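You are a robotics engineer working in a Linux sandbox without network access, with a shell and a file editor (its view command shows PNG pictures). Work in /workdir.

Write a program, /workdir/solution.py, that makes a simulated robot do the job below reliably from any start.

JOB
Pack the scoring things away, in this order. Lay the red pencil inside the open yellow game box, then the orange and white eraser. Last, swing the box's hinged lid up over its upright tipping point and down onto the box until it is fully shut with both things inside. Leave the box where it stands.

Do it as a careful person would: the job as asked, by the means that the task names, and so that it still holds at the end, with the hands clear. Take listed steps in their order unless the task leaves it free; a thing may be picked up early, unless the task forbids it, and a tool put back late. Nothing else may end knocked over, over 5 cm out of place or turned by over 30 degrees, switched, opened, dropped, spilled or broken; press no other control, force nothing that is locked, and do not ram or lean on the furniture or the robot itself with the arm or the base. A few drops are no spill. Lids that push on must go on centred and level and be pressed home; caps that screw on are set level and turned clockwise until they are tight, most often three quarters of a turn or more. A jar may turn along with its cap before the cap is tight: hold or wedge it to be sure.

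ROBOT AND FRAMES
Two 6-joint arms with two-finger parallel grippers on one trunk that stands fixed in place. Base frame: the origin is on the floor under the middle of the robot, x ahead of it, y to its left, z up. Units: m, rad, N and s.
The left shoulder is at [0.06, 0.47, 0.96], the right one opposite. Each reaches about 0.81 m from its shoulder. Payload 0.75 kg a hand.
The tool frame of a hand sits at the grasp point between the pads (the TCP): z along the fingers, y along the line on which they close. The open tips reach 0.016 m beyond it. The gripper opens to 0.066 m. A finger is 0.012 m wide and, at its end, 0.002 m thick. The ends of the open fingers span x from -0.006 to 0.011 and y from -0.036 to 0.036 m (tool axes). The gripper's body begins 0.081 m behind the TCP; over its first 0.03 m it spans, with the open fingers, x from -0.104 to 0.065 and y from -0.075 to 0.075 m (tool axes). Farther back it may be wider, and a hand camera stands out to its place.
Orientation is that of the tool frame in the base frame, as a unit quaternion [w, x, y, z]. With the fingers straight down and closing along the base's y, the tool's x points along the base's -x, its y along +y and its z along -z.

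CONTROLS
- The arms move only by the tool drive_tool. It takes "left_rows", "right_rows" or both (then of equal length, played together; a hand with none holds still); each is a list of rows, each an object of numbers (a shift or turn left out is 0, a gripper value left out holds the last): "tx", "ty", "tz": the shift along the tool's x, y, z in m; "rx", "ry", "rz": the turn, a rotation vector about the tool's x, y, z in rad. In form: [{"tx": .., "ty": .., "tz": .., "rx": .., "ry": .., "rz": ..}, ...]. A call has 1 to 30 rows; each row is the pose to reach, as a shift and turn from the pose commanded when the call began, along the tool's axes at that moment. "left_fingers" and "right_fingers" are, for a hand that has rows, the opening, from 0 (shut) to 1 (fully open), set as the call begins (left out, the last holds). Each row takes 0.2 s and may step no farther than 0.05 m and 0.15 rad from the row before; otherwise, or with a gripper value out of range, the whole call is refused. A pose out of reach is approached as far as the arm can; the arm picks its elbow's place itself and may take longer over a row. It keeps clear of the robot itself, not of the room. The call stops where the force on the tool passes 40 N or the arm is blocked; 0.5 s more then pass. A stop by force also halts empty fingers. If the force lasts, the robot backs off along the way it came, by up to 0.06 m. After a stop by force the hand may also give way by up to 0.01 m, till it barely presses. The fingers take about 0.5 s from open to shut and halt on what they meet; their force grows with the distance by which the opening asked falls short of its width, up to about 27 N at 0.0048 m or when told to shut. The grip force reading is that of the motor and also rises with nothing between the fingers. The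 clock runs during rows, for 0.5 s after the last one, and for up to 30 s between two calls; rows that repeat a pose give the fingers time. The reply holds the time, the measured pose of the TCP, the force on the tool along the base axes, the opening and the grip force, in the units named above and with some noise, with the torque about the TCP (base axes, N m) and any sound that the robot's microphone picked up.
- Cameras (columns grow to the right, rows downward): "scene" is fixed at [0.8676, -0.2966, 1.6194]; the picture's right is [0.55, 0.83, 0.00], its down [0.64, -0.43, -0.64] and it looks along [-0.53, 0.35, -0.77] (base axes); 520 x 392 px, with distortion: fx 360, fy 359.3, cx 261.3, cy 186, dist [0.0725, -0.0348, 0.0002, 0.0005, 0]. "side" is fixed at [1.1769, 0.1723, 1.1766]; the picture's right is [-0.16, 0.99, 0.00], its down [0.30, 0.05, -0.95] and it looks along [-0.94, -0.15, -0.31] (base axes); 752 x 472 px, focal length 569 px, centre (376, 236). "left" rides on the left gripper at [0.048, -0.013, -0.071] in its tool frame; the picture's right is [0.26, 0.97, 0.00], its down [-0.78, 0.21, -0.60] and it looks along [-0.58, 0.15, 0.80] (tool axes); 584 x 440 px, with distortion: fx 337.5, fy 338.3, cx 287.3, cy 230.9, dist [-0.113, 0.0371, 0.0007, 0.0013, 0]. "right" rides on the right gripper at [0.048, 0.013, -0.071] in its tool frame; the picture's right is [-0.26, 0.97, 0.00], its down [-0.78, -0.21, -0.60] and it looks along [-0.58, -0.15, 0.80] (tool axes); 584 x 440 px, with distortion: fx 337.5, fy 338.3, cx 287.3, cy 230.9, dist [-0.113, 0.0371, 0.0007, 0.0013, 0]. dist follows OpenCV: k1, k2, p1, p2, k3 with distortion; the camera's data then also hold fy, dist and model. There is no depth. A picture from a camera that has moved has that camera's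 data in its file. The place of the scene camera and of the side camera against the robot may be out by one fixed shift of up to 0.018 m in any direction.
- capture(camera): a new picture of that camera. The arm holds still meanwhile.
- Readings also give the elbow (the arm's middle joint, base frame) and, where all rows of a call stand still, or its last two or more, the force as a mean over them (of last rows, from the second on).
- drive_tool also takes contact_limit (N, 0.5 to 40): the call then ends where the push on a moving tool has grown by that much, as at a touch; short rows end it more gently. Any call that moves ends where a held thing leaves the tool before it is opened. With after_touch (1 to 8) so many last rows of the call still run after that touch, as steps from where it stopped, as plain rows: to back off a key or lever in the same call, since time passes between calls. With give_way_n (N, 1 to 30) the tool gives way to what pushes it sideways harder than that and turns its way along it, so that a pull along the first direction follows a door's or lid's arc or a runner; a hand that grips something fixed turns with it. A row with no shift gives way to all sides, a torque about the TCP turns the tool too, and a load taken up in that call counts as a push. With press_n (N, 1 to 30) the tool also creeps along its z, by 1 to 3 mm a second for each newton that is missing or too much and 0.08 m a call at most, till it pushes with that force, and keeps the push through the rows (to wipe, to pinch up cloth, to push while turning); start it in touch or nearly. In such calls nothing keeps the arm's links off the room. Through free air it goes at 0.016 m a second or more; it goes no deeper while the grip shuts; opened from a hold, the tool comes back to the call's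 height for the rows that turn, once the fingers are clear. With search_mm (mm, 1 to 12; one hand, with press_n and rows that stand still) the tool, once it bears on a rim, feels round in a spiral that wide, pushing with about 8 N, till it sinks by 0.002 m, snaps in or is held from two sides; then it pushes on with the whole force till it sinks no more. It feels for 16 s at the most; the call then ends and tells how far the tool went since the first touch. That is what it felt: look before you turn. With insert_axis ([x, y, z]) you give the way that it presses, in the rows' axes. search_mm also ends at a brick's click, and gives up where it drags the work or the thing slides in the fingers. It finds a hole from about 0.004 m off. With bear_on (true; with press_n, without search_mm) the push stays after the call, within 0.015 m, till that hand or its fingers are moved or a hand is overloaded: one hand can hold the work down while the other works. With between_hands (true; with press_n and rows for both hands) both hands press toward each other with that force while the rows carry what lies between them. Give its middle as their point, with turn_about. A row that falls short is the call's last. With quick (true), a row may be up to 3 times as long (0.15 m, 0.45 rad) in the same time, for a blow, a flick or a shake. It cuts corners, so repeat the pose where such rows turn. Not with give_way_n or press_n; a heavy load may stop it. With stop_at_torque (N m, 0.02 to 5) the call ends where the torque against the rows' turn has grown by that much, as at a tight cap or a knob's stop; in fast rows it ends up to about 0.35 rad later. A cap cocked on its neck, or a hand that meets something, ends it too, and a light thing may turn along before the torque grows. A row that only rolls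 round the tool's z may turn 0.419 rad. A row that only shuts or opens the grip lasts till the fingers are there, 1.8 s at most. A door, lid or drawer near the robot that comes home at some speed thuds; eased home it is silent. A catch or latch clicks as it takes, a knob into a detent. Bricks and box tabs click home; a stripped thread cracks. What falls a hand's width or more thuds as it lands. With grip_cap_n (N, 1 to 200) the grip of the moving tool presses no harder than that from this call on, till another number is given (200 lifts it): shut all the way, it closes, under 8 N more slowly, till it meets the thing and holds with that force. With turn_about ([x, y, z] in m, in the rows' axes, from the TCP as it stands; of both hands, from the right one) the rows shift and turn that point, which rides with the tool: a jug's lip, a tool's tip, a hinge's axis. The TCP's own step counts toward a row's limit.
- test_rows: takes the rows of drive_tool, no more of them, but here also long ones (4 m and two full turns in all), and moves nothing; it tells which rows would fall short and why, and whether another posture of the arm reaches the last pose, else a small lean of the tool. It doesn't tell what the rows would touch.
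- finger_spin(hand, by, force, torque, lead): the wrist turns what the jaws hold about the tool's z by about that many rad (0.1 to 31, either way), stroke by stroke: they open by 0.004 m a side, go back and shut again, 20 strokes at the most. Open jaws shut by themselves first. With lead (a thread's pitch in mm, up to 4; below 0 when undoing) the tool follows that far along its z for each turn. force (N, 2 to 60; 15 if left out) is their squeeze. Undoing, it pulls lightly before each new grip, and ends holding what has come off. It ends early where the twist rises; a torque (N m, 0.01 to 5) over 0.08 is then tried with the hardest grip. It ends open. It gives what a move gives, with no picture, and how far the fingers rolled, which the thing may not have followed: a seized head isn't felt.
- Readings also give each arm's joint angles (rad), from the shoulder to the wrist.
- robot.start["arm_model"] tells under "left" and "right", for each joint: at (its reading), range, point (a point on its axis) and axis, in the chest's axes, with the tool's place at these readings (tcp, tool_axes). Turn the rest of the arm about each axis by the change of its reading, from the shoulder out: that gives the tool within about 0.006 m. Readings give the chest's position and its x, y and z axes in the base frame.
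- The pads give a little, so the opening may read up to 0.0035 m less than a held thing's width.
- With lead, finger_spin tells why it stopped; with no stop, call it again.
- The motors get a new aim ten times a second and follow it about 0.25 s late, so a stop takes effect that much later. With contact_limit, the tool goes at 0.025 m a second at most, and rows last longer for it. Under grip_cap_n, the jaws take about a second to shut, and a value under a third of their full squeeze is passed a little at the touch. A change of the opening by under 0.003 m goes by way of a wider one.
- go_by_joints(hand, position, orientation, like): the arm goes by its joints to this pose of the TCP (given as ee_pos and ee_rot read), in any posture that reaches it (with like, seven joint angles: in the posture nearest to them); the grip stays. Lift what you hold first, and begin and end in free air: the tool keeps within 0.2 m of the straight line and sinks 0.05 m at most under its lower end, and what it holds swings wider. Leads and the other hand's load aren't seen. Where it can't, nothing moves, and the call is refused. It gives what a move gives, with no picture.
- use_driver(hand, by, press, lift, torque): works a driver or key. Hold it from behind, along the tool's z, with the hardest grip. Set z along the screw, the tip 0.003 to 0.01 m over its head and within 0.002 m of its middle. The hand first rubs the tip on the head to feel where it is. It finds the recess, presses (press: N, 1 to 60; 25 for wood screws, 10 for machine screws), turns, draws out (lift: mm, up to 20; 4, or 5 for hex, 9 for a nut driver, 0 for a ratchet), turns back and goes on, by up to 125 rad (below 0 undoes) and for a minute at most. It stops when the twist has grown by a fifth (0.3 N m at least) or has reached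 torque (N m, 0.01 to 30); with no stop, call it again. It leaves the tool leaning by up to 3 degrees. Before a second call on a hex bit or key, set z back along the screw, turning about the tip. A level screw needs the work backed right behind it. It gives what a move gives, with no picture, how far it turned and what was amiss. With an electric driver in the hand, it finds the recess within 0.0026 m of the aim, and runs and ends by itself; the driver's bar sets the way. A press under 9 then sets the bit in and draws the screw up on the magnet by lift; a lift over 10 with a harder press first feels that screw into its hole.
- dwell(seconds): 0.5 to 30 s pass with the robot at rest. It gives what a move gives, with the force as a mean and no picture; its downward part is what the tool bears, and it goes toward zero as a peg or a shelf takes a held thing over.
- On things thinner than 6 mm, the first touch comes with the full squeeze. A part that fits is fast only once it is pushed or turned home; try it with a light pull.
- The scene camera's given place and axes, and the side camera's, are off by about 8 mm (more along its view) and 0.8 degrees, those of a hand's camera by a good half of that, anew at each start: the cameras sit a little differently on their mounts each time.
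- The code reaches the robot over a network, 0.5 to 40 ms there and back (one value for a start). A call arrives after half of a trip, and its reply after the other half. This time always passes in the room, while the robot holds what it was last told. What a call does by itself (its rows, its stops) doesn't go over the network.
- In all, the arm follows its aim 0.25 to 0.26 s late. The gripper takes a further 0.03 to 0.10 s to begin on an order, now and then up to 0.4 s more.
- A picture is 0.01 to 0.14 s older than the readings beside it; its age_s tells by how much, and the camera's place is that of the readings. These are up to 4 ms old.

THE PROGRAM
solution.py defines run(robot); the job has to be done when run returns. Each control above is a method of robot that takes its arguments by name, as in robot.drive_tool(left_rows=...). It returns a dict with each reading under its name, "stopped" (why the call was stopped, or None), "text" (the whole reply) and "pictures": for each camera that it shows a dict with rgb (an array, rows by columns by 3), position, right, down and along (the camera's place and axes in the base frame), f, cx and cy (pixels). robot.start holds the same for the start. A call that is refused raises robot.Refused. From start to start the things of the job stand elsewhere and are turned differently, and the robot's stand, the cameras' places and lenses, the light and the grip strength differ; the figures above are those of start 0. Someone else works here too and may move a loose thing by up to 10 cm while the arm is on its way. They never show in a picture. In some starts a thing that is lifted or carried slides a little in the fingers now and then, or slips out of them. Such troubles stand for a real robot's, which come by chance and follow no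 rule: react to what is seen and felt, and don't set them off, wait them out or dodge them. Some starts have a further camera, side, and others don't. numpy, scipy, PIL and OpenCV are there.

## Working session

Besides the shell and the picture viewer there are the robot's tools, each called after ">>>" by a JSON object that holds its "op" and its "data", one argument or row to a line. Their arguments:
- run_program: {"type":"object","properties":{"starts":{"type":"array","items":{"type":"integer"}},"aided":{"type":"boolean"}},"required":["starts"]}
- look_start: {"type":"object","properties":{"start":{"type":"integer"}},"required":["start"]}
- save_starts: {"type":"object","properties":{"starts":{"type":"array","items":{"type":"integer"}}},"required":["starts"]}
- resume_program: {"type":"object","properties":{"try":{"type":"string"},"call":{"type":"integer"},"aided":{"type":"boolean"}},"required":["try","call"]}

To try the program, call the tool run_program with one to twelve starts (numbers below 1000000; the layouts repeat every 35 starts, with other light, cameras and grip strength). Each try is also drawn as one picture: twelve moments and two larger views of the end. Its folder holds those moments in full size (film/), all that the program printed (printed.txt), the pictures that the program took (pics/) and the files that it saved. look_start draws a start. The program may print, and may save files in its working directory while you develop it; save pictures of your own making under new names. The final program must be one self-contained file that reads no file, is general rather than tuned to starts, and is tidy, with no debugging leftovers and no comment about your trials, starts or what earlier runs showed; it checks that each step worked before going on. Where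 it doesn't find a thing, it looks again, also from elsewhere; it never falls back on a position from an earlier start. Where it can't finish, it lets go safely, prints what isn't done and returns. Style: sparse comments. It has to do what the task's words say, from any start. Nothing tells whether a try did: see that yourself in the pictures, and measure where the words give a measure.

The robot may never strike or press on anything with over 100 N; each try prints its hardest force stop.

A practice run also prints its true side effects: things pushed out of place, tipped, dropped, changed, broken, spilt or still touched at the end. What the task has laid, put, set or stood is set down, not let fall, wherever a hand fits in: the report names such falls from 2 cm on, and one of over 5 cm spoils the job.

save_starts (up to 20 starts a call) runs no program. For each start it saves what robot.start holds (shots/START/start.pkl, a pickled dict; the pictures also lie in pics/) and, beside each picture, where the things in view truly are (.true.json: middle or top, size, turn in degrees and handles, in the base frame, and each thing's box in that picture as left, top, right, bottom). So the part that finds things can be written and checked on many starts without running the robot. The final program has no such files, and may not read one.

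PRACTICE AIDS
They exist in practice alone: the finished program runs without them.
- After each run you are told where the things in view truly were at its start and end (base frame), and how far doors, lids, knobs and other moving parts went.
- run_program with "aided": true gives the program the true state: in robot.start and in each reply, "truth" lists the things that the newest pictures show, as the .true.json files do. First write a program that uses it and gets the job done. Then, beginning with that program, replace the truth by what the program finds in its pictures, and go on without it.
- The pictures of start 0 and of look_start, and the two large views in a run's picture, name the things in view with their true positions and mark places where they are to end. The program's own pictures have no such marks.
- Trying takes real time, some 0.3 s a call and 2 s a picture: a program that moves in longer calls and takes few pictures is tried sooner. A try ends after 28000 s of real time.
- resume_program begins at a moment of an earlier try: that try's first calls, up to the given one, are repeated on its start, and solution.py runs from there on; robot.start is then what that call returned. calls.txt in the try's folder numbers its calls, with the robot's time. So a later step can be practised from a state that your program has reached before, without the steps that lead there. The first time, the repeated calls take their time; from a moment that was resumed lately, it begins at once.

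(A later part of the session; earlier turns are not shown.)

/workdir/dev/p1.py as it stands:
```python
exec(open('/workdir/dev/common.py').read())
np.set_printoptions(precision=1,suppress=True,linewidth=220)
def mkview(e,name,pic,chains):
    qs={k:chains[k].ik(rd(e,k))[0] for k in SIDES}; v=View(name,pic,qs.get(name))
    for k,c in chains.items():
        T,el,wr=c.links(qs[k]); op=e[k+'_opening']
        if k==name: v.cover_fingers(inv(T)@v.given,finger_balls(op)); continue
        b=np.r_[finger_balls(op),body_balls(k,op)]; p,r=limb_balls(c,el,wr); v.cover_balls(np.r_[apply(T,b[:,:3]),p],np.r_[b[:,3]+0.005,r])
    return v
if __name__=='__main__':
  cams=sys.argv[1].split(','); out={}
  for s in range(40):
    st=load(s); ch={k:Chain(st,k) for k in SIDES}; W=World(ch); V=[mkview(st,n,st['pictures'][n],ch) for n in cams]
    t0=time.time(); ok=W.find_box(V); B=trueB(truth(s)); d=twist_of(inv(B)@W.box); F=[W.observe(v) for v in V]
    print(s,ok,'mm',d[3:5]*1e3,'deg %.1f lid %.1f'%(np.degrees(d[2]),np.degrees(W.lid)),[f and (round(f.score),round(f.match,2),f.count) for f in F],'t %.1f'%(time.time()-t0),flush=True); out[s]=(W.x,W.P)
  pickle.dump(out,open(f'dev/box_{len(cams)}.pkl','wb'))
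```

```bash
cd /workdir; ls runs; ls runs | tail -14 | head -2; cat runs/012_start45/printed.txt | cut -c1-220 | head -120
```

```text
003_start0
004_start0
007_start0
007_start12
007_start14
007_start16
007_start23
007_start26
008_start0
008_start23
010_start12
011_start0
011_start29
011_start33
011_start7
012_start0
012_start33
012_start36
012_start45
012_start48
012_start49
012_start51
012_start52
012_start53
012_start55
012_start59
012_start67
011_start33
011_start7
#4 t7 find_box [[scene, side]] -> True  box 0.540 -0.176 71.6 lid 149.6 c001
#6 t7 observe [scene] -> fit(212 0.86 n382)  box 0.539 -0.176 71.6 lid 149.6 c003
#6 t7 observe [side] -> fit(196 0.76 n432)  box 0.540 -0.176 71.7 lid 149.9 c003
#6 t7 believed [pencil, scene] -> [(0.337 -0.188 0.740 84) s0.91 v1.00] 
#6 t7 believed [pencil, side] -> [] 
#6 t7 route [[0.196, -0.522, 2.729, 1.343, 0.842, 0.585]] -> route(c0.58 n70) 
#8 t20 observe [right] -> fit(109 0.78 n239)  box 0.526 -0.169 71.3 lid 149.8 c004
#8 t20 believed [pencil, right] -> [(0.328 -0.177 0.740 84) s0.81 v1.00] 
#8 t20 locate [pencil] -> (0.328 -0.177 0.740 84) 
#8 t20 choose [pencil, (0.328 -0.177 0.740 84)] -> [2.6148, right, grasp(c1.93 pitch -30 open 0.036)] 
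#9 t22 route [[0.959, 0.734, 1.475, -0.248, 1.405, 2.735]] -> route(c1.18 n124) 
#11 t28 observe [right] -> None  box 0.526 -0.169 71.3 lid 149.8 c005
#11 t28 sightings [right, pencil, [0.328, -0.177, 0.74], [0.1700, 0.1700]] -> [(0.253 -0.154 0.740 80) s0.35 v0.49, (0.240 -0.214 0.740 76) s0.35 v0.52] 
pencil: the pencil has moved
#12 t30 route [[0.738, 0.465, 1.293, 0.445, 1.74, 1.073]] -> route(c0.51 n40) 
#15 t36 observe [right] -> fit(32 0.73 n76)  box 0.527 -0.165 71.3 lid 149.8 c006
#15 t36 believed [pencil, right] -> [(0.256 -0.161 0.740 78) s0.87 v1.00] 
#15 t36 locate [pencil] -> (0.256 -0.161 0.740 78) 
#15 t36 choose [pencil, (0.256 -0.161 0.740 78)] -> [2.6150, right, grasp(c2.35 pitch -30 open 0.036)] 
#16 t38 route [[1.02, 0.706, 1.527, -0.029, 1.454, 2.767]] -> route(c0.56 n35) 
#18 t43 observe [right] -> None  box 0.527 -0.165 71.3 lid 149.8 c007
#18 t43 sightings [right, pencil, [0.256, -0.16, 0.74], [0.1700, 0.1700]] -> [(0.258 -0.158 0.740 78) s0.52 v0.68] 
#32 t57 touch_down [0.7400] -> 0.7385 
#32 t57 settle [right, 0.7400] -> -0.0015 
#34 t61 pick [right, pencil, (0.256 -0.161 0.740 78), grasp(c2.35 pitch -30 open 0.036)] -> (0.005 0.001 0.020 -180) 
#34 t61 place [pencil, (0.005 0.001 0.020 -180), [1.021, 0.71, 1.516, -0.034, 1.458, 2.762]] -> place(c1.12 (0.551 -0.026 0.744 71)) 
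#34 t61 route [[0.693, 0.927, 1.022, 0.22, 0.673, -0.733], arr] -> route(c1.17 n74) 
#51 t87 touch_down [0.7440] -> 0.7454 
#53 t90 lay [right, pencil, (0.256 -0.161 0.740 78), (0.005 0.001 0.020 -180)] -> True 
#53 t90 route [[0.678, 0.553, 1.07, -0.111, 0.995, -2.534]] -> route(c0.44 n33) 
#56 t98 observe [right] -> fit(124 0.84 n232)  box 0.524 -0.165 71.2 lid 149.8 c008
#56 t98 believed [pencil, right] -> [(0.550 -0.032 0.744 70) s0.82 v1.00] 
#56 t98 locate [pencil] -> (0.550 -0.032 0.744 70) 
#56 t98 route [[-0.3, -0.34, 1.585, 0.0, 1.6, 0.0]] -> route(c0.74 n90) 
#60 t108 observe [scene] -> fit(213 0.86 n382)  box 0.524 -0.165 71.2 lid 149.8 c010
#60 t108 observe [side] -> fit(195 0.75 n432)  box 0.524 -0.165 71.3 lid 149.9 c010
#60 t108 believed [eraser, scene] -> [(0.681 0.267 0.740 -94) s0.96 v1.00] 
#60 t108 believed [eraser, side] -> [(0.684 0.266 0.740 -102) s0.85 v1.00] 
#60 t108 route [[-0.455, 0.39, 1.451, 0.505, 1.04, 0.981]] -> route(c0.57 n69) 
#62 t115 observe [left] -> fit(65 0.85 n121)  box 0.524 -0.165 71.3 lid 149.9 c011
#62 t115 believed [eraser, left] -> [(0.685 0.264 0.740 84) s0.92 v1.00] 
#62 t115 locate [eraser] -> (0.685 0.264 0.740 84) 
#62 t115 choose [eraser, (0.685 0.264 0.740 84)] -> [2.6161, left, grasp(c4.10 pitch 30 open 0.066)] 
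#63 t117 route [[-0.225, 0.976, 0.983, -0.419, 0.753, -2.0]] -> route(c0.72 n62) 
#66 t127 observe [left] -> None  box 0.524 -0.165 71.3 lid 149.9 c012
#66 t127 sightings [left, eraser, [0.685, 0.264, 0.74], [0.1700, 0.1700]] -> [(0.682 0.261 0.740 88) s0.94 v1.00] 
#79 t141 touch_down [0.7400] -> 0.7420 
#79 t141 settle [left, 0.7400] -> 0.0020 
#81 t145 pick [left, eraser, (0.685 0.264 0.740 84), grasp(c4.10 pitch 30 open 0.066)] -> (-0.002 0.001 0.023 180) 
#81 t145 place [eraser, (-0.002 0.001 0.023 180), [-0.243, 0.948, 1.041, -0.393, 0.693, -2.089]] -> place(cinf None) 
#81 t145 aside [eraser, (-0.002 0.001 0.023 180), [0.685, 0.264, 0.74], [-0.243, 0.948, 1.041, -0.393, 0.693, -2.089]] -> place(cinf None) 
eraser: there is nowhere to lay the eraser
#87 t151 touch_down [0.7400] -> 0.7794 
#88 t152 route [[-0.33, 0.843, 0.76, -0.186, 1.032, -2.674]] -> route(c0.32 n20) 
#91 t155 observe [left] -> fit(35 0.78 n75)  box 0.523 -0.165 71.4 lid 149.9 c013
#91 t155 believed [eraser, left] -> [(0.687 0.255 0.740 -64) s0.96 v1.00] 
#91 t155 locate [eraser] -> (0.687 0.255 0.740 -64) 
#91 t155 choose [eraser, (0.687 0.255 0.740 -64)] -> [2.6160, left, grasp(c1.61 pitch 30 open 0.050)] 
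#92 t157 route [[-0.233, 1.005, 0.929, -0.425, 0.789, -1.974]] -> route(c0.32 n19) 
#94 t160 observe [left] -> None  box 0.523 -0.165 71.4 lid 149.9 c014
#94 t160 sightings [left, eraser, [0.687, 0.255, 0.74], [0.1700, 0.1700]] -> [(0.684 0.254 0.740 120) s0.92 v1.00] 
#110 t176 touch_down [0.7400] -> 0.7406 
#110 t176 settle [left, 0.7400] -> 0.0006 
#112 t179 pick [left, eraser, (0.687 0.255 0.740 -64), grasp(c1.61 pitch 30 open 0.050)] -> (-0.001 0.001 0.021 180) 
#112 t179 place [eraser, (-0.001 0.001 0.021 180), [-0.25, 0.977, 0.988, -0.401, 0.73, -2.06]] -> place(cinf None) 
#112 t179 aside [eraser, (-0.001 0.001 0.021 180), [0.687, 0.255, 0.74], [-0.25, 0.977, 0.988, -0.401, 0.73, -2.06]] -> place(cinf None) 
eraser: there is nowhere to lay the eraser
#119 t186 touch_down [0.7400] -> 0.7771 
#120 t187 route [[-0.124, 0.651, 1.127, -0.759, 0.916, -1.834]] -> route(c0.36 n24) 
#123 t190 observe [left] -> fit(92 0.81 n187)  box 0.522 -0.165 71.5 lid 149.9 c015
#123 t190 believed [eraser, left] -> [(0.682 0.263 0.740 118) s0.95 v1.00] 
#123 t190 locate [eraser] -> (0.682 0.263 0.740 118) 
#123 t190 choose [eraser, (0.682 0.263 0.740 118)] -> [2.6159, left, grasp(c1.44 pitch 30 open 0.050)] 
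#124 t192 route [[-0.227, 0.969, 1.002, -0.426, 0.744, -1.988]] -> route(c0.37 n23) 
#126 t195 observe [left] -> None  box 0.522 -0.165 71.5 lid 149.9 c016
#126 t195 sightings [left, eraser, [0.682, 0.262, 0.74], [0.1700, 0.1700]] -> [(0.681 0.263 0.740 120) s0.92 v1.00] 
#142 t211 touch_down [0.7400] -> 0.7404 
#142 t211 settle [left, 0.7400] -> 0.0004 
#144 t214 pick [left, eraser, (0.682 0.263 0.740 118), grasp(c1.44 pitch 30 open 0.050)] -> (-0.001 0.001 0.021 -180) 
#144 t214 place [eraser, (-0.001 0.001 0.021 -180), [-0.236, 0.958, 1.027, -0.415, 0.726, -2.031]] -> place(cinf None) 
#144 t214 aside [eraser, (-0.001 0.001 0.021 -180), [0.682, 0.262, 0.74], [-0.236, 0.958, 1.027, -0.415, 0.726, -2.031]] -> place(cinf None) 
eraser: there is nowhere to lay the eraser
#150 t220 touch_down [0.7400] -> 0.7764 
#151 t221 route [[-0.096, 0.681, 1.087, -0.829, 1.023, -2.039]] -> route(c0.35 n22) 
#154 t224 observe [left] -> fit(129 0.78 n270)  box 0.522 -0.165 71.5 lid 149.9 c017
#154 t224 believed [eraser, left] -> [(0.678 0.264 0.740 118) s0.94 v1.00] 
#154 t224 locate [eraser] -> (0.678 0.264 0.740 118) 
#154 t224 choose [eraser, (0.678 0.264 0.740 118)] -> [2.6158, left, grasp(c1.36 pitch 30 open 0.050)] 
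#155 t226 route [[-0.227, 0.949, 1.041, -0.436, 0.726, -1.975]] -> route(c0.36 n22) 
#157 t228 observe [left] -> None  box 0.522 -0.165 71.5 lid 149.9 c018
#157 t228 sightings [left, eraser, [0.678, 0.264, 0.74], [0.1700, 0.1700]] -> [(0.675 0.264 0.740 -64) s0.94 v1.00] 
#172 t243 touch_down [0.7400] -> 0.7407 
#172 t243 settle [left, 0.7400] -> 0.0007 
#174 t247 pick [left, eraser, (0.678 0.264 0.740 118), grasp(c1.36 pitch 30 open 0.050)] -> (-0.001 0.001 0.021 -180) 
#174 t247 place [eraser, (-0.001 0.001 0.021 -180), [-0.224, 0.946, 1.044, -0.463, 0.74, -1.92]] -> place(cinf None) 
#174 t247 aside [eraser, (-0.001 0.001 0.021 -180), [0.678, 0.264, 0.74], [-0.224, 0.946, 1.044, -0.463, 0.74, -1.92]] -> place(cinf None) 
eraser: there is nowhere to lay the eraser
#179 t252 touch_down [0.7400] -> 0.7781 
#180 t253 route [[-0.098, 0.765, 0.948, -0.634, 1.016, -2.405]] -> route(c0.28 n17) 
#183 t256 observe [left] -> fit(101 0.77 n219)  box 0.522 -0.165 71.5 lid 149.9 c019
#183 t256 believed [eraser, left] -> [(0.673 0.264 0.740 106) s0.93 v1.00] 
#183 t256 locate [eraser] -> (0.673 0.264 0.740 106) 
#183 t256 choose [eraser, (0.673 0.264 0.740 106)] -> [2.6158, left, grasp(c1.56 pitch 30 open 0.050)] 
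#184 t258 route [[-0.196, 0.995, 0.948, -0.515, 0.87, -1.729]] -> route(c0.31 n19) 
#186 t260 observe [left] -> None  box 0.522 -0.165 71.5 lid 149.9 c020
#186 t260 sightings [left, eraser, [0.673, 0.264, 0.74], [0.1700, 0.1700]] -> [(0.671 0.266 0.740 108) s0.93 v1.00] 
#203 t277 touch_down [0.7400] -> 0.7405 
#203 t277 settle [left, 0.7400] -> 0.0005 
#205 t281 pick [left, eraser, (0.673 0.264 0.740 106), grasp(c1.56 pitch 30 open 0.050)] -> (-0.001 0.001 0.021 180) 
#205 t281 place [eraser, (-0.001 0.001 0.021 180), [-0.2, 0.976, 0.987, -0.521, 0.836, -1.749]] -> place(cinf None) 
#205 t281 aside [eraser, (-0.001 0.001 0.021 180), [0.673, 0.264, 0.74], [-0.2, 0.976, 0.987, -0.521, 0.836, -1.749]] -> place(cinf None) 
eraser: there is nowhere to lay the eraser
#211 t286 touch_down [0.7400] -> 0.7772 
#212 t288 route [[-0.246, 0.615, 1.038, -0.36, 1.01, -2.423]] -> route(c0.34 n24) 
#215 t291 observe [left] -> fit(75 0.87 n132)  box 0.522 -0.165 71.5 lid 149.9 c021
#215 t291 believed [eraser, left] -> [(0.669 0.266 0.740 118) s0.95 v1.00] 
#215 t291 locate [eraser] -> (0.669 0.266 0.740 118) 
#215 t291 choose [eraser, (0.669 0.266 0.740 118)] -> [2.6157, left, grasp(c1.18 pitch 30 open 0.050)] 
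#216 t293 route [[-0.191, 1.017, 0.911, -0.504, 0.931, -2.003]] -> route(c0.39 n26) 
#218 t295 observe [left] -> None  box 0.522 -0.165 71.5 lid 149.9 c022
```

```bash
cd /workdir; for s in 55 48; do echo == $s; grep -v "observe\|route \|believed" runs/012_start$s/printed.txt | cut -c1-200; done; cat dev/q1.py; cat dev/ed.py
```

```text
== 55
#4 t7 find_box [[scene, side]] -> True  box 0.474 -0.133 74.6 lid 150.0 c001
#8 t18 locate [pencil] -> (0.409 -0.276 0.740 9) 
#8 t18 choose [pencil, (0.409 -0.276 0.740 9)] -> [1.7453, right, grasp(c0.21 pitch -0 open 0.036)] 
#8 t18 best_swing [1.7453] -> [right, swing(c0.80 e1 f-1 [[2.62, 0.49, -0.24, 0.24], [1.75, 0.49, 0.24, 0.2]])] 
#10 t26 best_swing [1.7453] -> [right, swing(c0.79 e1 f-1 [[2.62, 0.49, -0.24, 0.24], [1.75, 0.49, 0.24, 0.2]])] 
#22 t51 find_lid [[scene, side]] -> True  box 0.489 -0.128 74.8 lid 102.2 c008
#22 t51 swing [1.7453] -> None 
#25 t60 locate [pencil] -> (0.418 -0.279 0.740 9) 
#25 t60 choose [pencil, (0.418 -0.279 0.740 9)] -> [1.7844, right, grasp(c0.21 pitch -0 open 0.036)] 
#29 t74 sightings [right, pencil, [0.418, -0.279, 0.74], [0.1700, 0.1700]] -> [(0.424 -0.279 0.740 9) s0.59 v0.84] 
#41 t87 touch_down [0.7400] -> 0.7406 
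#41 t87 settle [right, 0.7400] -> 0.0006 
#43 t91 pick [right, pencil, (0.418 -0.279 0.740 9), grasp(c0.21 pitch -0 open 0.036)] -> (0.002 0.000 0.016 -180) 
#43 t91 place [pencil, (0.002 0.000 0.016 -180), [0.485, 0.479, 1.852, 0.009, 0.808, 0.322]] -> place(c3.80 (0.498 -0.011 0.744 105)) 
#43 t91 aside [pencil, (0.002 0.000 0.016 -180), [0.418, -0.279, 0.74], [0.485, 0.479, 1.852, 0.009, 0.808, 0.322]] -> place(c4.06 (0.598 -0.429 0.740 -120)) 
#58 t116 touch_down [0.7400] -> 0.7407 
#60 t119 lay [right, pencil, (0.418 -0.279 0.740 9), (0.002 0.000 0.016 -180)] -> False 
#80 t169 locate [pencil] -> (0.598 -0.414 0.740 60) 
#80 t169 choose [pencil, (0.598 -0.414 0.740 60)] -> [2.6180, right, grasp(c1.78 pitch -30 open 0.036)] 
#80 t169 best_swing [2.6180] -> [right, swing(c0.78 e1 f-1 [[1.77, 0.49, 0.24, 0.2], [2.62, 0.63, 0.0, 0.2]])] 
#83 t183 best_swing [2.6180] -> [right, swing(c0.75 e1 f-1 [[1.76, 0.35, 0.24, 0.2], [2.62, 0.49, -0.24, 0.24]])] 
#94 t205 find_lid [[scene, side]] -> True  box 0.489 -0.127 74.6 lid 149.8 c023
#94 t205 swing [2.6180] -> None 
#97 t214 locate [pencil] -> (0.592 -0.424 0.740 60) 
#97 t214 choose [pencil, (0.592 -0.424 0.740 60)] -> [2.6120, right, grasp(c1.80 pitch -30 open 0.036)] 
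#100 t221 sightings [right, pencil, [0.592, -0.424, 0.74], [0.1700, 0.1700]] -> [(0.600 -0.417 0.740 60) s0.59 v0.79] 
#112 t233 touch_down [0.7400] -> 0.7453 
#112 t233 settle [right, 0.7400] -> 0.0053 
#114 t241 pick [right, pencil, (0.592 -0.424 0.740 60), grasp(c1.80 pitch -30 open 0.036)] -> (0.003 0.000 0.018 -180) 
#114 t241 place [pencil, (0.003 0.000 0.018 -180), [-0.098, 0.733, 1.484, 0.687, 0.817, -1.6]] -> place(c1.13 (0.506 0.014 0.744 60)) 
#129 t263 touch_down [0.7440] -> 0.7497 
#131 t266 lay [right, pencil, (0.592 -0.424 0.740 60), (0.003 0.000 0.018 -180)] -> True 
#134 t273 locate [pencil] -> (0.497 0.011 0.744 60) 
#139 t284 locate [eraser] -> (0.312 0.273 0.740 156) 
#139 t284 choose [eraser, (0.312 0.273 0.740 156)] -> [2.6117, left, grasp(c3.35 pitch 10 open 0.050)] 
#142 t292 sightings [left, eraser, [0.312, 0.273, 0.74], [0.1700, 0.1700]] -> [(0.315 0.273 0.740 156) s0.95 v1.00] 
#153 t303 touch_down [0.7400] -> 0.7422 
#153 t303 settle [left, 0.7400] -> 0.0022 
#155 t307 pick [left, eraser, (0.312 0.273 0.740 156), grasp(c3.35 pitch 10 open 0.050)] -> (0.002 0.000 0.017 -180) 
#155 t307 place [eraser, (0.002 0.000 0.017 -180), [-0.635, 0.379, 2.058, -0.05, 0.865, -0.178]] -> place(c2.98 (0.501 0.090 0.744 60)) 
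#172 t330 touch_down [0.7440] -> 0.7454 
#174 t333 lay [left, eraser, (0.312 0.273 0.740 156), (0.002 0.000 0.017 -180)] -> True 
#177 t338 locate [eraser] -> (0.493 0.087 0.740 -118) 
#177 t338 best_swing [0] -> [right, swing(c1.10 e1 f-1 [[2.61, 0.35, -0.24, 0.2], [0.13, 0.63, 0.49, 0.2]])] 
#177 t338 best_swing [0] -> [right, swing(c1.10 e1 f-1 [[2.61, 0.35, -0.24, 0.2], [0.13, 0.63, 0.49, 0.2]])] 
#180 t349 best_swing [0] -> [right, swing(c1.10 e1 f-1 [[2.61, 0.35, -0.24, 0.2], [0.13, 0.63, 0.49, 0.2]])] 
   #191 g/swing/follow/send heard: click
#193 t381 find_lid [[scene, side]] -> True  box 0.489 -0.127 77.3 lid -0.6 c035
#193 t381 swing [0] -> None 
#213 t416 touch_down [0.7770, 2] -> 0.7785 
#217 t425 press [] -> True 
END t 433.4 calls 219 pics 37 cpu 64
== 48
#4 t6 find_box [[scene, side]] -> True  box 0.407 -0.161 58.5 lid 149.6 c001
#9 t24 locate [pencil] -> (0.313 -0.232 0.740 8) 
#9 t24 choose [pencil, (0.313 -0.232 0.740 8)] -> [1.7453, right, grasp(c0.75 pitch -30 open 0.036)] 
#9 t24 best_swing [1.7453] -> [right, swing(c0.77 e1 f-1 [[2.61, 0.49, 0.0, 0.2], [1.75, 0.49, 0.24, 0.2]])] 
#11 t30 best_swing [1.7453] -> [right, swing(c0.77 e1 f-1 [[2.61, 0.49, 0.0, 0.2], [1.75, 0.49, 0.24, 0.2]])] 
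#23 t57 find_lid [[scene, side]] -> True  box 0.400 -0.162 58.9 lid 100.2 c008
#23 t57 swing [1.7453] -> None 
#26 t65 locate [pencil] -> (0.309 -0.236 0.740 9) 
#26 t65 choose [pencil, (0.309 -0.236 0.740 9)] -> [1.7454, right, grasp(c0.38 pitch -0 open 0.036)] 
#29 t75 sightings [right, pencil, [0.309, -0.236, 0.74], [0.1700, 0.1700]] -> [(0.306 -0.234 0.740 9) s0.66 v0.76, (0.355 -0.227 0.740 9) s0.40 v0.44] 
#40 t87 touch_down [0.7400] -> 0.7400 
#40 t87 settle [right, 0.7400] -> 0.0000 
#42 t90 pick [right, pencil, (0.309 -0.236 0.740 9), grasp(c0.38 pitch -0 open 0.036)] -> (0.002 0.000 0.016 180) 
#42 t90 place [pencil, (0.002 0.000 0.016 180), [0.766, 0.331, 2.134, -0.007, 0.675, -2.53]] -> place(cinf None) 
#42 t90 aside [pencil, (0.002 0.000 0.016 180), [0.309, -0.236, 0.74], [0.766, 0.331, 2.134, -0.007, 0.675, -2.53]] -> place(c3.48 (0.519 -0.356 0.740 -30)) 
#58 t119 touch_down [0.7400] -> 0.7390 
#60 t122 lay [right, pencil, (0.309 -0.236 0.740 9), (0.002 0.000 0.016 180)] -> False 
#63 t126 locate [pencil] -> (0.512 -0.355 0.740 150) 
#63 t126 choose [pencil, (0.512 -0.355 0.740 150)] -> [2.6180, right, grasp(c1.01 pitch 10 open 0.036)] 
#63 t126 best_swing [2.6180] -> [right, swing(c0.78 e1 f-1 [[1.74, 0.49, 0.24, 0.2], [2.62, 0.49, 0.0, 0.2]])] 
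#65 t132 best_swing [2.6180] -> [right, swing(c0.76 e1 f-1 [[1.74, 0.35, 0.24, 0.2], [2.62, 0.49, 0.0, 0.2]])] 
#77 t157 find_lid [[scene, side]] -> True  box 0.398 -0.165 58.6 lid 149.5 c015
#77 t157 swing [2.6180] -> None 
#80 t167 locate [pencil] -> (0.516 -0.360 0.740 150) 
#80 t167 choose [pencil, (0.516 -0.360 0.740 150)] -> [2.6110, right, grasp(c1.04 pitch 10 open 0.036)] 
#83 t174 sightings [right, pencil, [0.516, -0.36, 0.74], [0.1700, 0.1700]] -> [(0.514 -0.358 0.740 150) s0.71 v0.81] 
#96 t187 touch_down [0.7400] -> 0.7411 
#96 t187 settle [right, 0.7400] -> 0.0011 
#98 t191 pick [right, pencil, (0.516 -0.360 0.740 150), grasp(c1.04 pitch 10 open 0.036)] -> (0.002 -0.000 0.017 180) 
#98 t191 place [pencil, (0.002 -0.000 0.017 180), [0.183, 0.73, 1.391, 0.128, 1.157, 0.648]] -> place(c0.69 (0.453 -0.034 0.744 -106)) 
#116 t216 touch_down [0.7440] -> 0.7465 
#118 t219 lay [right, pencil, (0.516 -0.360 0.740 150), (0.002 -0.000 0.017 180)] -> True 
#121 t223 locate [pencil] -> (0.454 -0.032 0.744 74) 
#126 t237 locate [eraser] -> (0.549 0.257 0.740 174) 
#126 t237 choose [eraser, (0.549 0.257 0.740 174)] -> [2.6131, left, grasp(c3.18 pitch -20 open 0.050)] 
#129 t246 sightings [left, eraser, [0.549, 0.256, 0.74], [0.1700, 0.1700]] -> [(0.558 0.254 0.740 0) s0.82 v1.00] 
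#141 t259 touch_down [0.7400] -> 0.7450 
#141 t259 settle [left, 0.7400] -> 0.0050 
#143 t263 pick [left, eraser, (0.549 0.257 0.740 174), grasp(c3.18 pitch -20 open 0.050)] -> (0.003 0.000 0.017 -180) 
#143 t263 place [eraser, (0.003 0.000 0.017 -180), [-0.469, 0.684, 1.514, 0.247, 0.643, -0.645]] -> place(c2.69 (0.516 -0.015 0.744 -106)) 
#162 t288 touch_down [0.7440] -> 0.7460 
#164 t291 lay [left, eraser, (0.549 0.257 0.740 174), (0.003 0.000 0.017 -180)] -> True 
#167 t301 locate [eraser] -> (0.512 -0.005 0.744 76) 
#167 t301 best_swing [0] -> [right, swing(c1.05 e1 f-1 [[2.61, 0.49, -0.24, 0.2], [0.13, 0.63, 0.49, 0.2]])] 
#167 t301 best_swing [0] -> [right, swing(c1.05 e1 f-1 [[2.61, 0.49, -0.24, 0.2], [0.13, 0.63, 0.49, 0.2]])] 
#171 t319 best_swing [0] -> [right, swing(c1.04 e1 f-1 [[2.61, 0.35, -0.24, 0.24], [0.13, 0.63, 0.49, 0.2]])] 
   #182 g/swing/follow/send heard: click
#184 t352 find_lid [[scene, side]] -> True  box 0.396 -0.174 61.0 lid 3.0 c027
#184 t352 swing [0] -> None 
#204 t388 touch_down [0.7770, 2] -> 0.7784 
#209 t398 press [] -> True 
END t 407.3 calls 211 pics 29 cpu 51
exec(open('/workdir/dev/p1.py').read().split("if __name__")[0])
np.set_printoptions(precision=2,suppress=True,linewidth=220)
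PARK={k:np.array([0.3*s,-0.34,1.585,0,1.6,0]) for k,s in SIDES.items()}
GL={0:(.67,.3),2:(.69,.31),4:(.58,.3),6:(.73,.14),7:(.62,.27),8:(.73,.14),9:(.67,.29),11:(.57,.31),15:(.68,.39),16:(.67,.19),18:(.63,.35),20:(.63,.36),22:(.64,.45),23:(.62,.35),30:(.59,.3),31:(.63,.37),32:(.63,.25),33:(.63,.26),34:(.67,.3)}
def setup(s):
    st=load(s); t=truth(s); ch={k:Chain(st,k) for k in SIDES}; W=World(ch); B=trueB(t); W.x[:3]=B[0,3],B[1,3],np.arctan2(B[1,0],B[0,0])
    W.glasses=[np.array(GL[s])] if s in GL else []
    th={k:flat(*t[k.name]['centre'][:2],np.radians(t[k.name]['yaw']),TABLE) for k in(PENCIL,ERASER)}
    return st,W,th,{k:Planner(W,k) for k in SIDES}
if __name__=='__main__':
  for s in range(int(sys.argv[1]),35,2):
    st,W,th,P=setup(s); o=[]; t0=time.time()
    for a,b in((WIDE_OPEN,0),(WIDE_OPEN,PROPPED),(PROPPED,0)):
        r={k:P[k].swing(a,b) for k in SIDES}; o.append(' '.join('%s%.2f'%(k[0],x.cost) if x.cost<np.inf else '  -  ' for k,x in r.items()))
    t1=time.time()
    for kind in(PENCIL,ERASER):
        for lid in(WIDE_OPEN,PROPPED):
            r={k:P[k].transfer(kind,th[kind],PARK[k],lid) for k in SIDES}; o.append(' '.join('%s%.2f'%(k[0],x.cost) if x.cost<np.inf else '  -  ' for k,x in r.items()))
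    print(s,' | '.join(o),'t %.1f %.1f'%(t1-t0,time.time()-t1),flush=True)
def sub(f,a,b):
    f='/workdir/src/'+f; s=open(f).read(); assert s.count(a)==1,(f,a,s.count(a)); open(f,'w').write(s.replace(a,b))
def block(f,start,end,new):
    f='/workdir/src/'+f; s=open(f).read(); assert s.count(start)==1,(start,s.count(start)); i=s.index(start); j=s.index(end,i+1) if end else len(s); open(f,'w').write(s[:i]+new+s[j:])
```

```bash
cd /workdir; cat dev/mv.py; python3 dev/mv.py 012_start45 76 92; python3 dev/mv.py 012_start45 110 122; ls runs/012_start45 | head -20
```

```text
exec(open('/workdir/dev/common.py').read())
np.set_printoptions(precision=1,suppress=True,linewidth=220)
D=pickle.load(open('runs/'+sys.argv[1]+'/log.pkl','rb')); a,b=int(sys.argv[2]),int(sys.argv[3])
for m in D['moves']:
    if a<=m['n']<=b:
        s=m['side']; r=m['r']; T=rd(r,s); d=(m['aim'][:3,3]-T[:3,3])*1e3
        print(m['n'],s,'/'.join(m['who'][-3:-1]),m['rows'],'t%.1f'%r['time_s'],'p',T[:3,3]*1e3,'z',np.round(T[:3,2],2).tolist(),'yz %.2f'%T[2,1],'aim-p',d,'F',np.array(r[s+'_ft_force']),'op %.4f g %.0f'%(r[s+'_opening'],r[s+'_grasp_force']),r['stopped'] and 'STOP' or '')
76 left touch_down/ease 2 t138.4 p [669.7 262.2 758.7] z [0.37, -0.35, -0.86] yz -0.18 aim-p [2.2 0.3 1.8] F [-8.5  3.   4.7] op 0.0660 g 0 
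77 left touch_down/ease 2 t139.4 p [669.6 262.2 758.7] z [0.37, -0.34, -0.86] yz -0.18 aim-p [2.3 0.3 5.8] F [-4.5  2.8  0.9] op 0.0659 g 0 
78 left touch_down/ease 2 t140.3 p [669.5 262.2 758.6] z [0.37, -0.34, -0.86] yz -0.18 aim-p [2.4 0.3 8.7] F [-0.9  0.3  1.2] op 0.0658 g 0 
79 left touch_down/ease 2 t141.2 p [669.2 262.3 758.6] z [0.37, -0.34, -0.86] yz -0.17 aim-p [ 2.7  0.2 10.7] F [ 4.3 -0.6 -2. ] op 0.0657 g 0 
80 left pick/fingers 4 t143.1 p [668.3 262.1 758.8] z [0.37, -0.34, -0.86] yz -0.17 aim-p [ 3.6  0.4 12.5] F [11.4 -2.8  0.2] op 0.0215 g 31 
81 left pick/follow 7 t145.0 p [669.8 264.  792.4] z [0.37, -0.34, -0.86] yz -0.18 aim-p [  2.1  -1.5 -21.1] F [21.  -6.2 -8.2] op 0.0215 g 30 
82 left g/touch_down 2 t146.0 p [669.5 264.2 792.6] z [0.37, -0.34, -0.86] yz -0.18 aim-p [ 8.4  0.6 31.7] F [ 8.9 -2.2 -6.2] op 0.0215 g 30 
83 left g/touch_down 2 t146.9 p [669.6 264.3 792.9] z [0.37, -0.34, -0.86] yz -0.18 aim-p [ 8.3  0.5 29.4] F [ 9.5 -2.8 -5.1] op 0.0215 g 30 
84 left g/touch_down 2 t147.8 p [671.  264.1 793.8] z [0.38, -0.34, -0.86] yz -0.18 aim-p [ 6.9  0.7 26.5] F [19.8 -5.3 -5. ] op 0.0215 g 30 
85 left g/touch_down 2 t148.7 p [671.2 264.1 794. ] z [0.38, -0.34, -0.86] yz -0.18 aim-p [ 6.7  0.7 24.3] F [ 1.2 -0.5 -1.9] op 0.0215 g 30 
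86 left touch_down/ease 2 t149.6 p [670.5 264.  793.9] z [0.37, -0.34, -0.86] yz -0.18 aim-p [ 7.4  0.8 22.4] F [17.1 -3.7 -7.7] op 0.0215 g 30 
87 left touch_down/ease 2 t150.6 p [669.1 264.3 796.6] z [0.37, -0.34, -0.86] yz -0.18 aim-p [ 8.8  0.5 26.7] F [13.9 -3.4 -7.8] op 0.0215 g 30 
88 left recover/release 3 t151.9 p [668.8 265.3 796.7] z [0.36, -0.34, -0.87] yz -0.18 aim-p [ 9.1 -0.5 32.7] F [ 4.4 -0.8 -7.6] op 0.0337 g 0 
89 left take/follow 7 t153.9 p [670.6 223.5 934. ] z [0.39, -0.3, -0.87] yz -0.07 aim-p [   7.3   41.3 -103.8] F [-3.8  1.7 -8.2] op 0.0337 g 0 
90 left look/fingers 2 t155.1 p [670.9 223.2 935.8] z [0.4, -0.3, -0.87] yz -0.08 aim-p [ 1.5 -0.8 34. ] F [16.6 -6.1 -2.1] op 0.0661 g 0 
92 left pick/fingers 1 t157.2 p [671.3 222.7 937.2] z [0.4, -0.3, -0.86] yz -0.07 aim-p [ 1.1 -0.3 32.6] F [18.6 -6.4 -0.6] op 0.0500 g 0 
110 left touch_down/ease 2 t176.0 p [674.1 252.5 757.6] z [0.37, -0.36, -0.86] yz -0.19 aim-p [ 4.2  0.5 11.7] F [14.6 -3.7 -0.7] op 0.0497 g 0 
111 left pick/fingers 4 t177.5 p [674.  252.3 757.6] z [0.37, -0.36, -0.86] yz -0.19 aim-p [ 4.3  0.7 13.7] F [ 0.6  0.1 -0.1] op 0.0216 g 31 
112 left pick/follow 7 t179.4 p [672.2 254.7 791.2] z [0.36, -0.36, -0.86] yz -0.18 aim-p [  6.1  -1.7 -19.9] F [20.1 -6.8 -8.9] op 0.0216 g 31 
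113 left g/touch_down 2 t180.4 p [672.6 255.3 791.6] z [0.36, -0.35, -0.86] yz -0.18 aim-p [ 7.3  0.9 32. ] F [20.1 -6.  -7.2] op 0.0216 g 31 
114 left g/touch_down 2 t181.3 p [672.6 255.4 791.8] z [0.36, -0.35, -0.86] yz -0.18 aim-p [ 7.3  0.8 29.8] F [20.3 -6.3 -5.2] op 0.0216 g 31 
115 left g/touch_down 2 t182.2 p [672.8 255.5 791.5] z [0.37, -0.35, -0.86] yz -0.19 aim-p [ 7.1  0.7 28.1] F [25.8 -7.1 -4.6] op 0.0216 g 31 
116 left g/touch_down 2 t183.2 p [673.2 255.3 791.8] z [0.37, -0.36, -0.86] yz -0.19 aim-p [ 6.7  0.9 25.8] F [18.9 -6.2 -4.3] op 0.0216 g 31 
117 left g/touch_down 2 t184.1 p [673.4 255.3 791.9] z [0.37, -0.36, -0.86] yz -0.19 aim-p [ 6.5  0.9 23.7] F [ 9.1 -3.4 -2.5] op 0.0216 g 31 
118 left touch_down/ease 2 t185.0 p [672.7 255.5 791.7] z [0.37, -0.36, -0.86] yz -0.19 aim-p [ 7.2  0.7 21.9] F [16.1 -3.3 -7.3] op 0.0216 g 31 
119 left touch_down/ease 2 t185.9 p [670.7 255.9 793.4] z [0.36, -0.35, -0.87] yz -0.18 aim-p [ 9.2  0.3 27.2] F [ 6.5 -2.1 -9.7] op 0.0216 g 31 
120 left recover/release 3 t187.2 p [671.4 256.  795.7] z [0.36, -0.35, -0.86] yz -0.18 aim-p [ 8.5  0.2 31.5] F [14.2 -4.2 -7.5] op 0.0335 g 0 
121 left take/follow 7 t189.3 p [656.2 279.6 963.3] z [0.39, -0.6, -0.7] yz -0.11 aim-p [  23.7  -23.4 -135.3] F [25.  -4.5 -1.2] op 0.0335 g 0 
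122 left look/fingers 2 t190.4 p [655.8 279.9 963. ] z [0.39, -0.6, -0.7] yz -0.11 aim-p [-1.1  0.9 26.4] F [24.5 -4.2 -0.9] op 0.0659 g 0 
c000.png
c001.png
c002.png
c003.png
c004.png
c005.png
c006.png
c007.png
c008.png
c009.png
c010.png
c011.png
c012.png
c013.png
c014.png
c015.png
c016.png
c017.png
c018.png
c019.png
```

```bash
cd /workdir; cat dev/p1.py | head -30; cat dev/mock.py; cat dev/mk.sh; cat dev/det.py
```

```text
exec(open('/workdir/dev/common.py').read())
np.set_printoptions(precision=1,suppress=True,linewidth=220)
def mkview(e,name,pic,chains):
    qs={k:chains[k].ik(rd(e,k))[0] for k in SIDES}; v=View(name,pic,qs.get(name))
    for k,c in chains.items():
        T,el,wr=c.links(qs[k]); op=e[k+'_opening']
        if k==name: v.cover_fingers(inv(T)@v.given,finger_balls(op)); continue
        b=np.r_[finger_balls(op),body_balls(k,op)]; p,r=limb_balls(c,el,wr); v.cover_balls(np.r_[apply(T,b[:,:3]),p],np.r_[b[:,3]+0.005,r])
    return v
if __name__=='__main__':
  cams=sys.argv[1].split(','); out={}
  for s in range(40):
    st=load(s); ch={k:Chain(st,k) for k in SIDES}; W=World(ch); V=[mkview(st,n,st['pictures'][n],ch) for n in cams]
    t0=time.time(); ok=W.find_box(V); B=trueB(truth(s)); d=twist_of(inv(B)@W.box); F=[W.observe(v) for v in V]
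    print(s,ok,'mm',d[3:5]*1e3,'deg %.1f lid %.1f'%(np.degrees(d[2]),np.degrees(W.lid)),[f and (round(f.score),round(f.match,2),f.count) for f in F],'t %.1f'%(time.time()-t0),flush=True); out[s]=(W.x,W.P)
  pickle.dump(out,open(f'dev/box_{len(cams)}.pkl','wb'))
exec(open('/workdir/dev/common.py').read())
import copy,os
class Mock:
    class Refused(Exception): pass
    def __init__(s,n,seed=0):
        s.start=load(n); s.st={k:v for k,v in s.start.items() if k not in('pictures','arm_model')}; t=truth(n); s.B=trueB(t); s.lid=WIDE_OPEN
        s.ch={k:Chain(s.start,k) for k in SIDES}; s.cmd={k:rd(s.st,k) for k in SIDES}; s.T=dict(s.cmd); s.held={}; s.want={k:MAX_GAP for k in SIDES}
        s.th={k:flat(*t[k.name]['centre'][:2],np.radians(t[k.name]['yaw']),TABLE) for k in(PENCIL,ERASER)}
        s.cam={k:View(k,p) for k,p in s.start['pictures'].items()}; s.mount={k:inv(s.cmd[k])@s.cam[k].given for k in SIDES}; s.rng=np.random.default_rng(seed); s.worst={}; s.q={}
    def note(s,k,v):
        if v<s.worst.get(k,9): s.worst[k]=round(float(v),4)
    def drive_tool(s,**kw):
        k='left' if 'left_rows' in kw else 'right'; rows=kw[k+'_rows']; assert 0<len(rows)<=30; prev=np.eye(4); C=s.cmd[k]; c=s.ch[k]
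        if k+'_fingers' in kw: assert 0<=kw[k+'_fingers']<=1; s.want[k]=kw[k+'_fingers']*MAX_GAP
        op=s.want[k]
        if k in s.held and op>s.held[k][0].size[1]:
            kind,g=s.held.pop(k); T=s.T[k]@g; z=TABLE+FLOOR*(inside_by(T[:3,3],s.B)>0); s.note('-drop',z-T[2,3]); s.th[kind]=flat(*T[:2,3],np.arctan2(T[1,0],T[0,0]),z)
        for kind,T in s.th.items():
            b=apply(inv(s.T[k]),thing_balls(kind,T)[:,:3])
            if k not in s.held and op<0.002 and ((abs(b[:,0])<0.015)&(abs(b[:,1])<s.st[k+'_opening']/2)&(abs(b[:,2]-0.01)<0.009)).any(): s.held[k]=kind,inv(s.T[k])@T
        if k in s.held: op=s.held[k][0].size[1]-0.002
        for r in rows:
            D=pose(rot(np.array([r['rx'],r['ry'],r['rz']])),[r['tx'],r['ty'],r['tz']]); d,a=gap(prev,D); assert d<=0.05 and a<=0.15,(d,a); prev=D
            q,sl=c.ik(C@D); s.note('slack',sl); g=c.gravity(q); q=q+1e-3*np.array([0,3.15,1.9,11,3,0])*g; fr=1e-3*(np.array([2.6,7,8,3,3.6,3.6])+np.array([0,1.65,0,0,0,0])*g); q=s.q[k]=np.clip(s.q.get(k,q),q-fr,q+fr); goal=c.fk(q)
            for T in between(s.T[k],goal,np.linspace(0,1,7)[1:]):
                fb=finger_balls(op); P=apply(T,fb[:,:3]); ins=inside_by(P,s.B)>0; fl=TABLE+ins*(FLOOR if s.lid>0.01 else HINGE_Z); pen=max(0,(fl-P[:,2]+fb[:,3]).max()); T=shifted(T,pen*UP); P=P+pen*UP
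                if s.lid>0.01:
                    dist=lambda a:(slab_distance(P,lid_slabs(s.B,a)[0])-fb[:,3]).min()
                    if dist(s.lid)<0:
                        s.lid=next((a for d in np.arange(0.004,0.3,0.004) for a in(s.lid-d,s.lid+d) if dist(a)>0),s.lid); s.note('-over',WIDE_OPEN-s.lid)
                    while (0<s.lid<1.2 and dist(s.lid-0.004)>0): s.lid=max(0,s.lid-0.004)
                    while (1.95<s.lid<WIDE_OPEN and dist(s.lid+0.004)>0): s.lid=min(WIDE_OPEN,s.lid+0.004)
                    s.note('tipwall',(wall_distance(P,s.B)-fb[:,3]).min())
                b=body_balls(k,op); _,el,wr=c.links(q); lb,lr=limb_balls(c,el,wr); PB=np.r_[apply(T,b[:,:3]),lb]; R=np.r_[b[:,3],lr]
                s.note('body',(np.min([wall_distance(PB,s.B),PB[:,2]-TABLE]+[slab_distance(PB,x) for x in lid_slabs(s.B,s.lid)+[STAND]],0)-R).min())
                if k in s.held:
                    lb=thing_balls(s.held[k][0],T@s.held[k][1]); s.note('load',(np.min([wall_distance(lb[:,:3],s.B)]+[slab_distance(lb[:,:3],x) for x in lid_slabs(s.B,s.lid)],0)-lb[:,3]).min()); s.note('-carry',TABLE-(T@s.held[k][1])[2,3])
            s.T[k]=T
        s.cmd[k]=C@D; x,y,z,w=Rotation.from_matrix(T[:3,:3]).as_quat(); q=c.ik(T)[0]*c.sign
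        if k in s.held: s.th[s.held[k][0]]=T@s.held[k][1]
        s.st.update({k+'_ee_pos':T[:3,3].tolist(),k+'_ee_rot':[w,x,y,z],k+'_joint angles':np.insert(q,2,0).tolist(),k+'_opening':op,k+'_grasp_force':25. if s.want[k]<0.002 else 0.,k+'_ft_force':[0,0,5+1800*pen],'time_s':s.st['time_s']+0.2*len(rows)+0.5,'stopped':None,'text':'','lid':s.lid})
        return dict(s.st)
    def capture(s,camera):
        v=s.cam[camera]; T=s.T[camera]@s.mount[camera] if camera in SIDES else v.given
        if not hasattr(v,'rays'):
            g=np.stack(np.meshgrid(np.arange(v.w),np.arange(v.h)),-1).reshape(-1,1,2).astype(np.float32)
            v.rays=np.c_[cv2.undistortPoints(g,np.array([[v.f[0],0,v.c[0]],[0,v.f[1],v.c[1]],[0,0,1]]),v.dist)[:,0],np.ones(len(g))].astype(np.float32)
        S=[(slab(np.eye(4),[0.2,-1,0.7],[1.1,1,TABLE]),(190,190,195)),(STAND,(60,60,60)),(slab(s.B,[0,-.1,0],[.28,.1,FLOOR]),(225,185,80))]
        S+=[(x,(200,160,30)) for x in wall_slabs(s.B)+lid_slabs(s.B,s.lid)]
        S+=[(slab(s.th[PENCIL],[-.085,-.0037,0],[.073,.0037,.007]),(170,40,35)),(slab(s.th[ERASER],[-.02,-.011,0],[.02,.011,.012]),(230,120,50)),(slab(s.th[ERASER],[-.025,-.0105,0],[.037,.0105,.0115]),(230,230,230))]
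        depth=np.full(len(v.rays),9,np.float32); im=np.full((len(v.rays),3),90.)
        for (M,h),col in S:
            o=apply(inv(M),T[:3,3]).astype(np.float32); d=(M[:3,:3].T@T[:3,:3]).astype(np.float32)@v.rays.T+1e-12; h=h.astype(np.float32)
            a,b=(-h-o)[:,None]/d,(h-o)[:,None]/d; lo=np.minimum(a,b); e=lo.max(0); hit=(e<np.maximum(a,b).min(0))&(e>0)&(e<depth); depth[hit]=e[hit]
            im[hit]=np.array(col)*(0.65+0.35*np.abs(np.array([.4,.15,.9])@M[:3,:3]))[lo[:,hit].argmax(0)][:,None]
        im=blur(im.reshape(v.h,v.w,3),0.7)+s.rng.normal(size=(v.h,v.w,3))*1.5
        p=dict(s.start['pictures'][camera]); p.update(rgb=np.clip(im,0,255).astype(np.uint8),position=T[:3,3].tolist(),right=T[:3,0].tolist(),down=T[:3,1].tolist(),along=T[:3,2].tolist())
        return {'pictures':{camera:p},'stopped':None,'text':''}
    def report(s):
        return 'lid %.1f'%np.degrees(s.lid),{k.name:round(float(inside_by(thing_balls(k,T)[:,:3],s.B).min()),3) for k,T in s.th.items()},s.worst
if __name__=='__main__':
    exec(open('/workdir/dev/wrap.py').read()); n=int(sys.argv[1]); os.makedirs(f'/tmp/mock{n}',exist_ok=True); os.chdir(f'/tmp/mock{n}')
    m=Mock(n); run(m); print('RESULT',n,*m.report())
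#!/bin/bash
export OMP_NUM_THREADS=1 OPENBLAS_NUM_THREADS=1
cd /workdir; printf '%s\n' "$@" | xargs -P2 -I{} sh -c 'python3 dev/mock.py {} > /tmp/mock_{}.txt 2>&1'
for s in "$@"; do grep -E '^(RESULT|END|Not|lid:|pencil:|eraser:|The|Trace|[A-Za-z]*Error)' /tmp/mock_$s.txt | cut -c1-250; done
exec(open('/workdir/dev/p1.py').read().split("if __name__")[0])
def state(D,i):
    st=D['start']; ch={k:Chain(st,k) for k in SIDES}; e=D['log'][i]; W=World(ch); W.x,W.P=e['x'].copy(),e['P'].copy()
    v=mkview(e,e['cam'],e['pic'],ch)
    if i<2 and len(D['log'])>2: W.x,W.P=D['log'][2]['x'].copy(),D['log'][2]['P'].copy()
    W.observe(v); return W,v
def topview(W,v,c,half=0.13,step=0.0008):
    pts=level_grid(np.r_[c[:2],ground(W,c)],(half,half),step); px,ok=v.sees(pts)
    return lookup(v.rgb,px)*np.where(ok,1,0.4)[...,None],lookup(v.log,px)
if __name__=='__main__':
    ims=[]
    for run,i,kind,c in [('011_start29',4,PENCIL,(0.506,-0.2)),('011_start33',5,PENCIL,(0.49,-0.336)),('011_start0',5,PENCIL,(0.52,-0.3)),('010_start12',11,ERASER,(0.376,0.09)),('011_start7',11,PENCIL,(0.416,0)),('011_start29',14,ERASER,(0.517,0.15))]:
        D=runlog('runs/'+run); W,v=state(D,i); rgb,lg=topview(W,v,np.array(c))
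        print(run,i,[(s.pose[:2,3].round(3).tolist(),round(float(s.score),2),round(float(s.seen),2)) for s in match_paint(W,v,kind,np.array(c),[0.13,0.13],0.0015,np.arange(0,np.pi,np.pi/60))])
        r,g,b=np.moveaxis(lg,-1,0); gray=lambda a:np.repeat(np.clip(a,0,255).astype(np.uint8)[...,None],3,-1)
        ims.append(np.vstack([bgr(rgb),gray(100+(r-g)*300),gray(100+(g-b)*120)]))
    cv2.imwrite('pics/m.png',np.hstack(ims))
```

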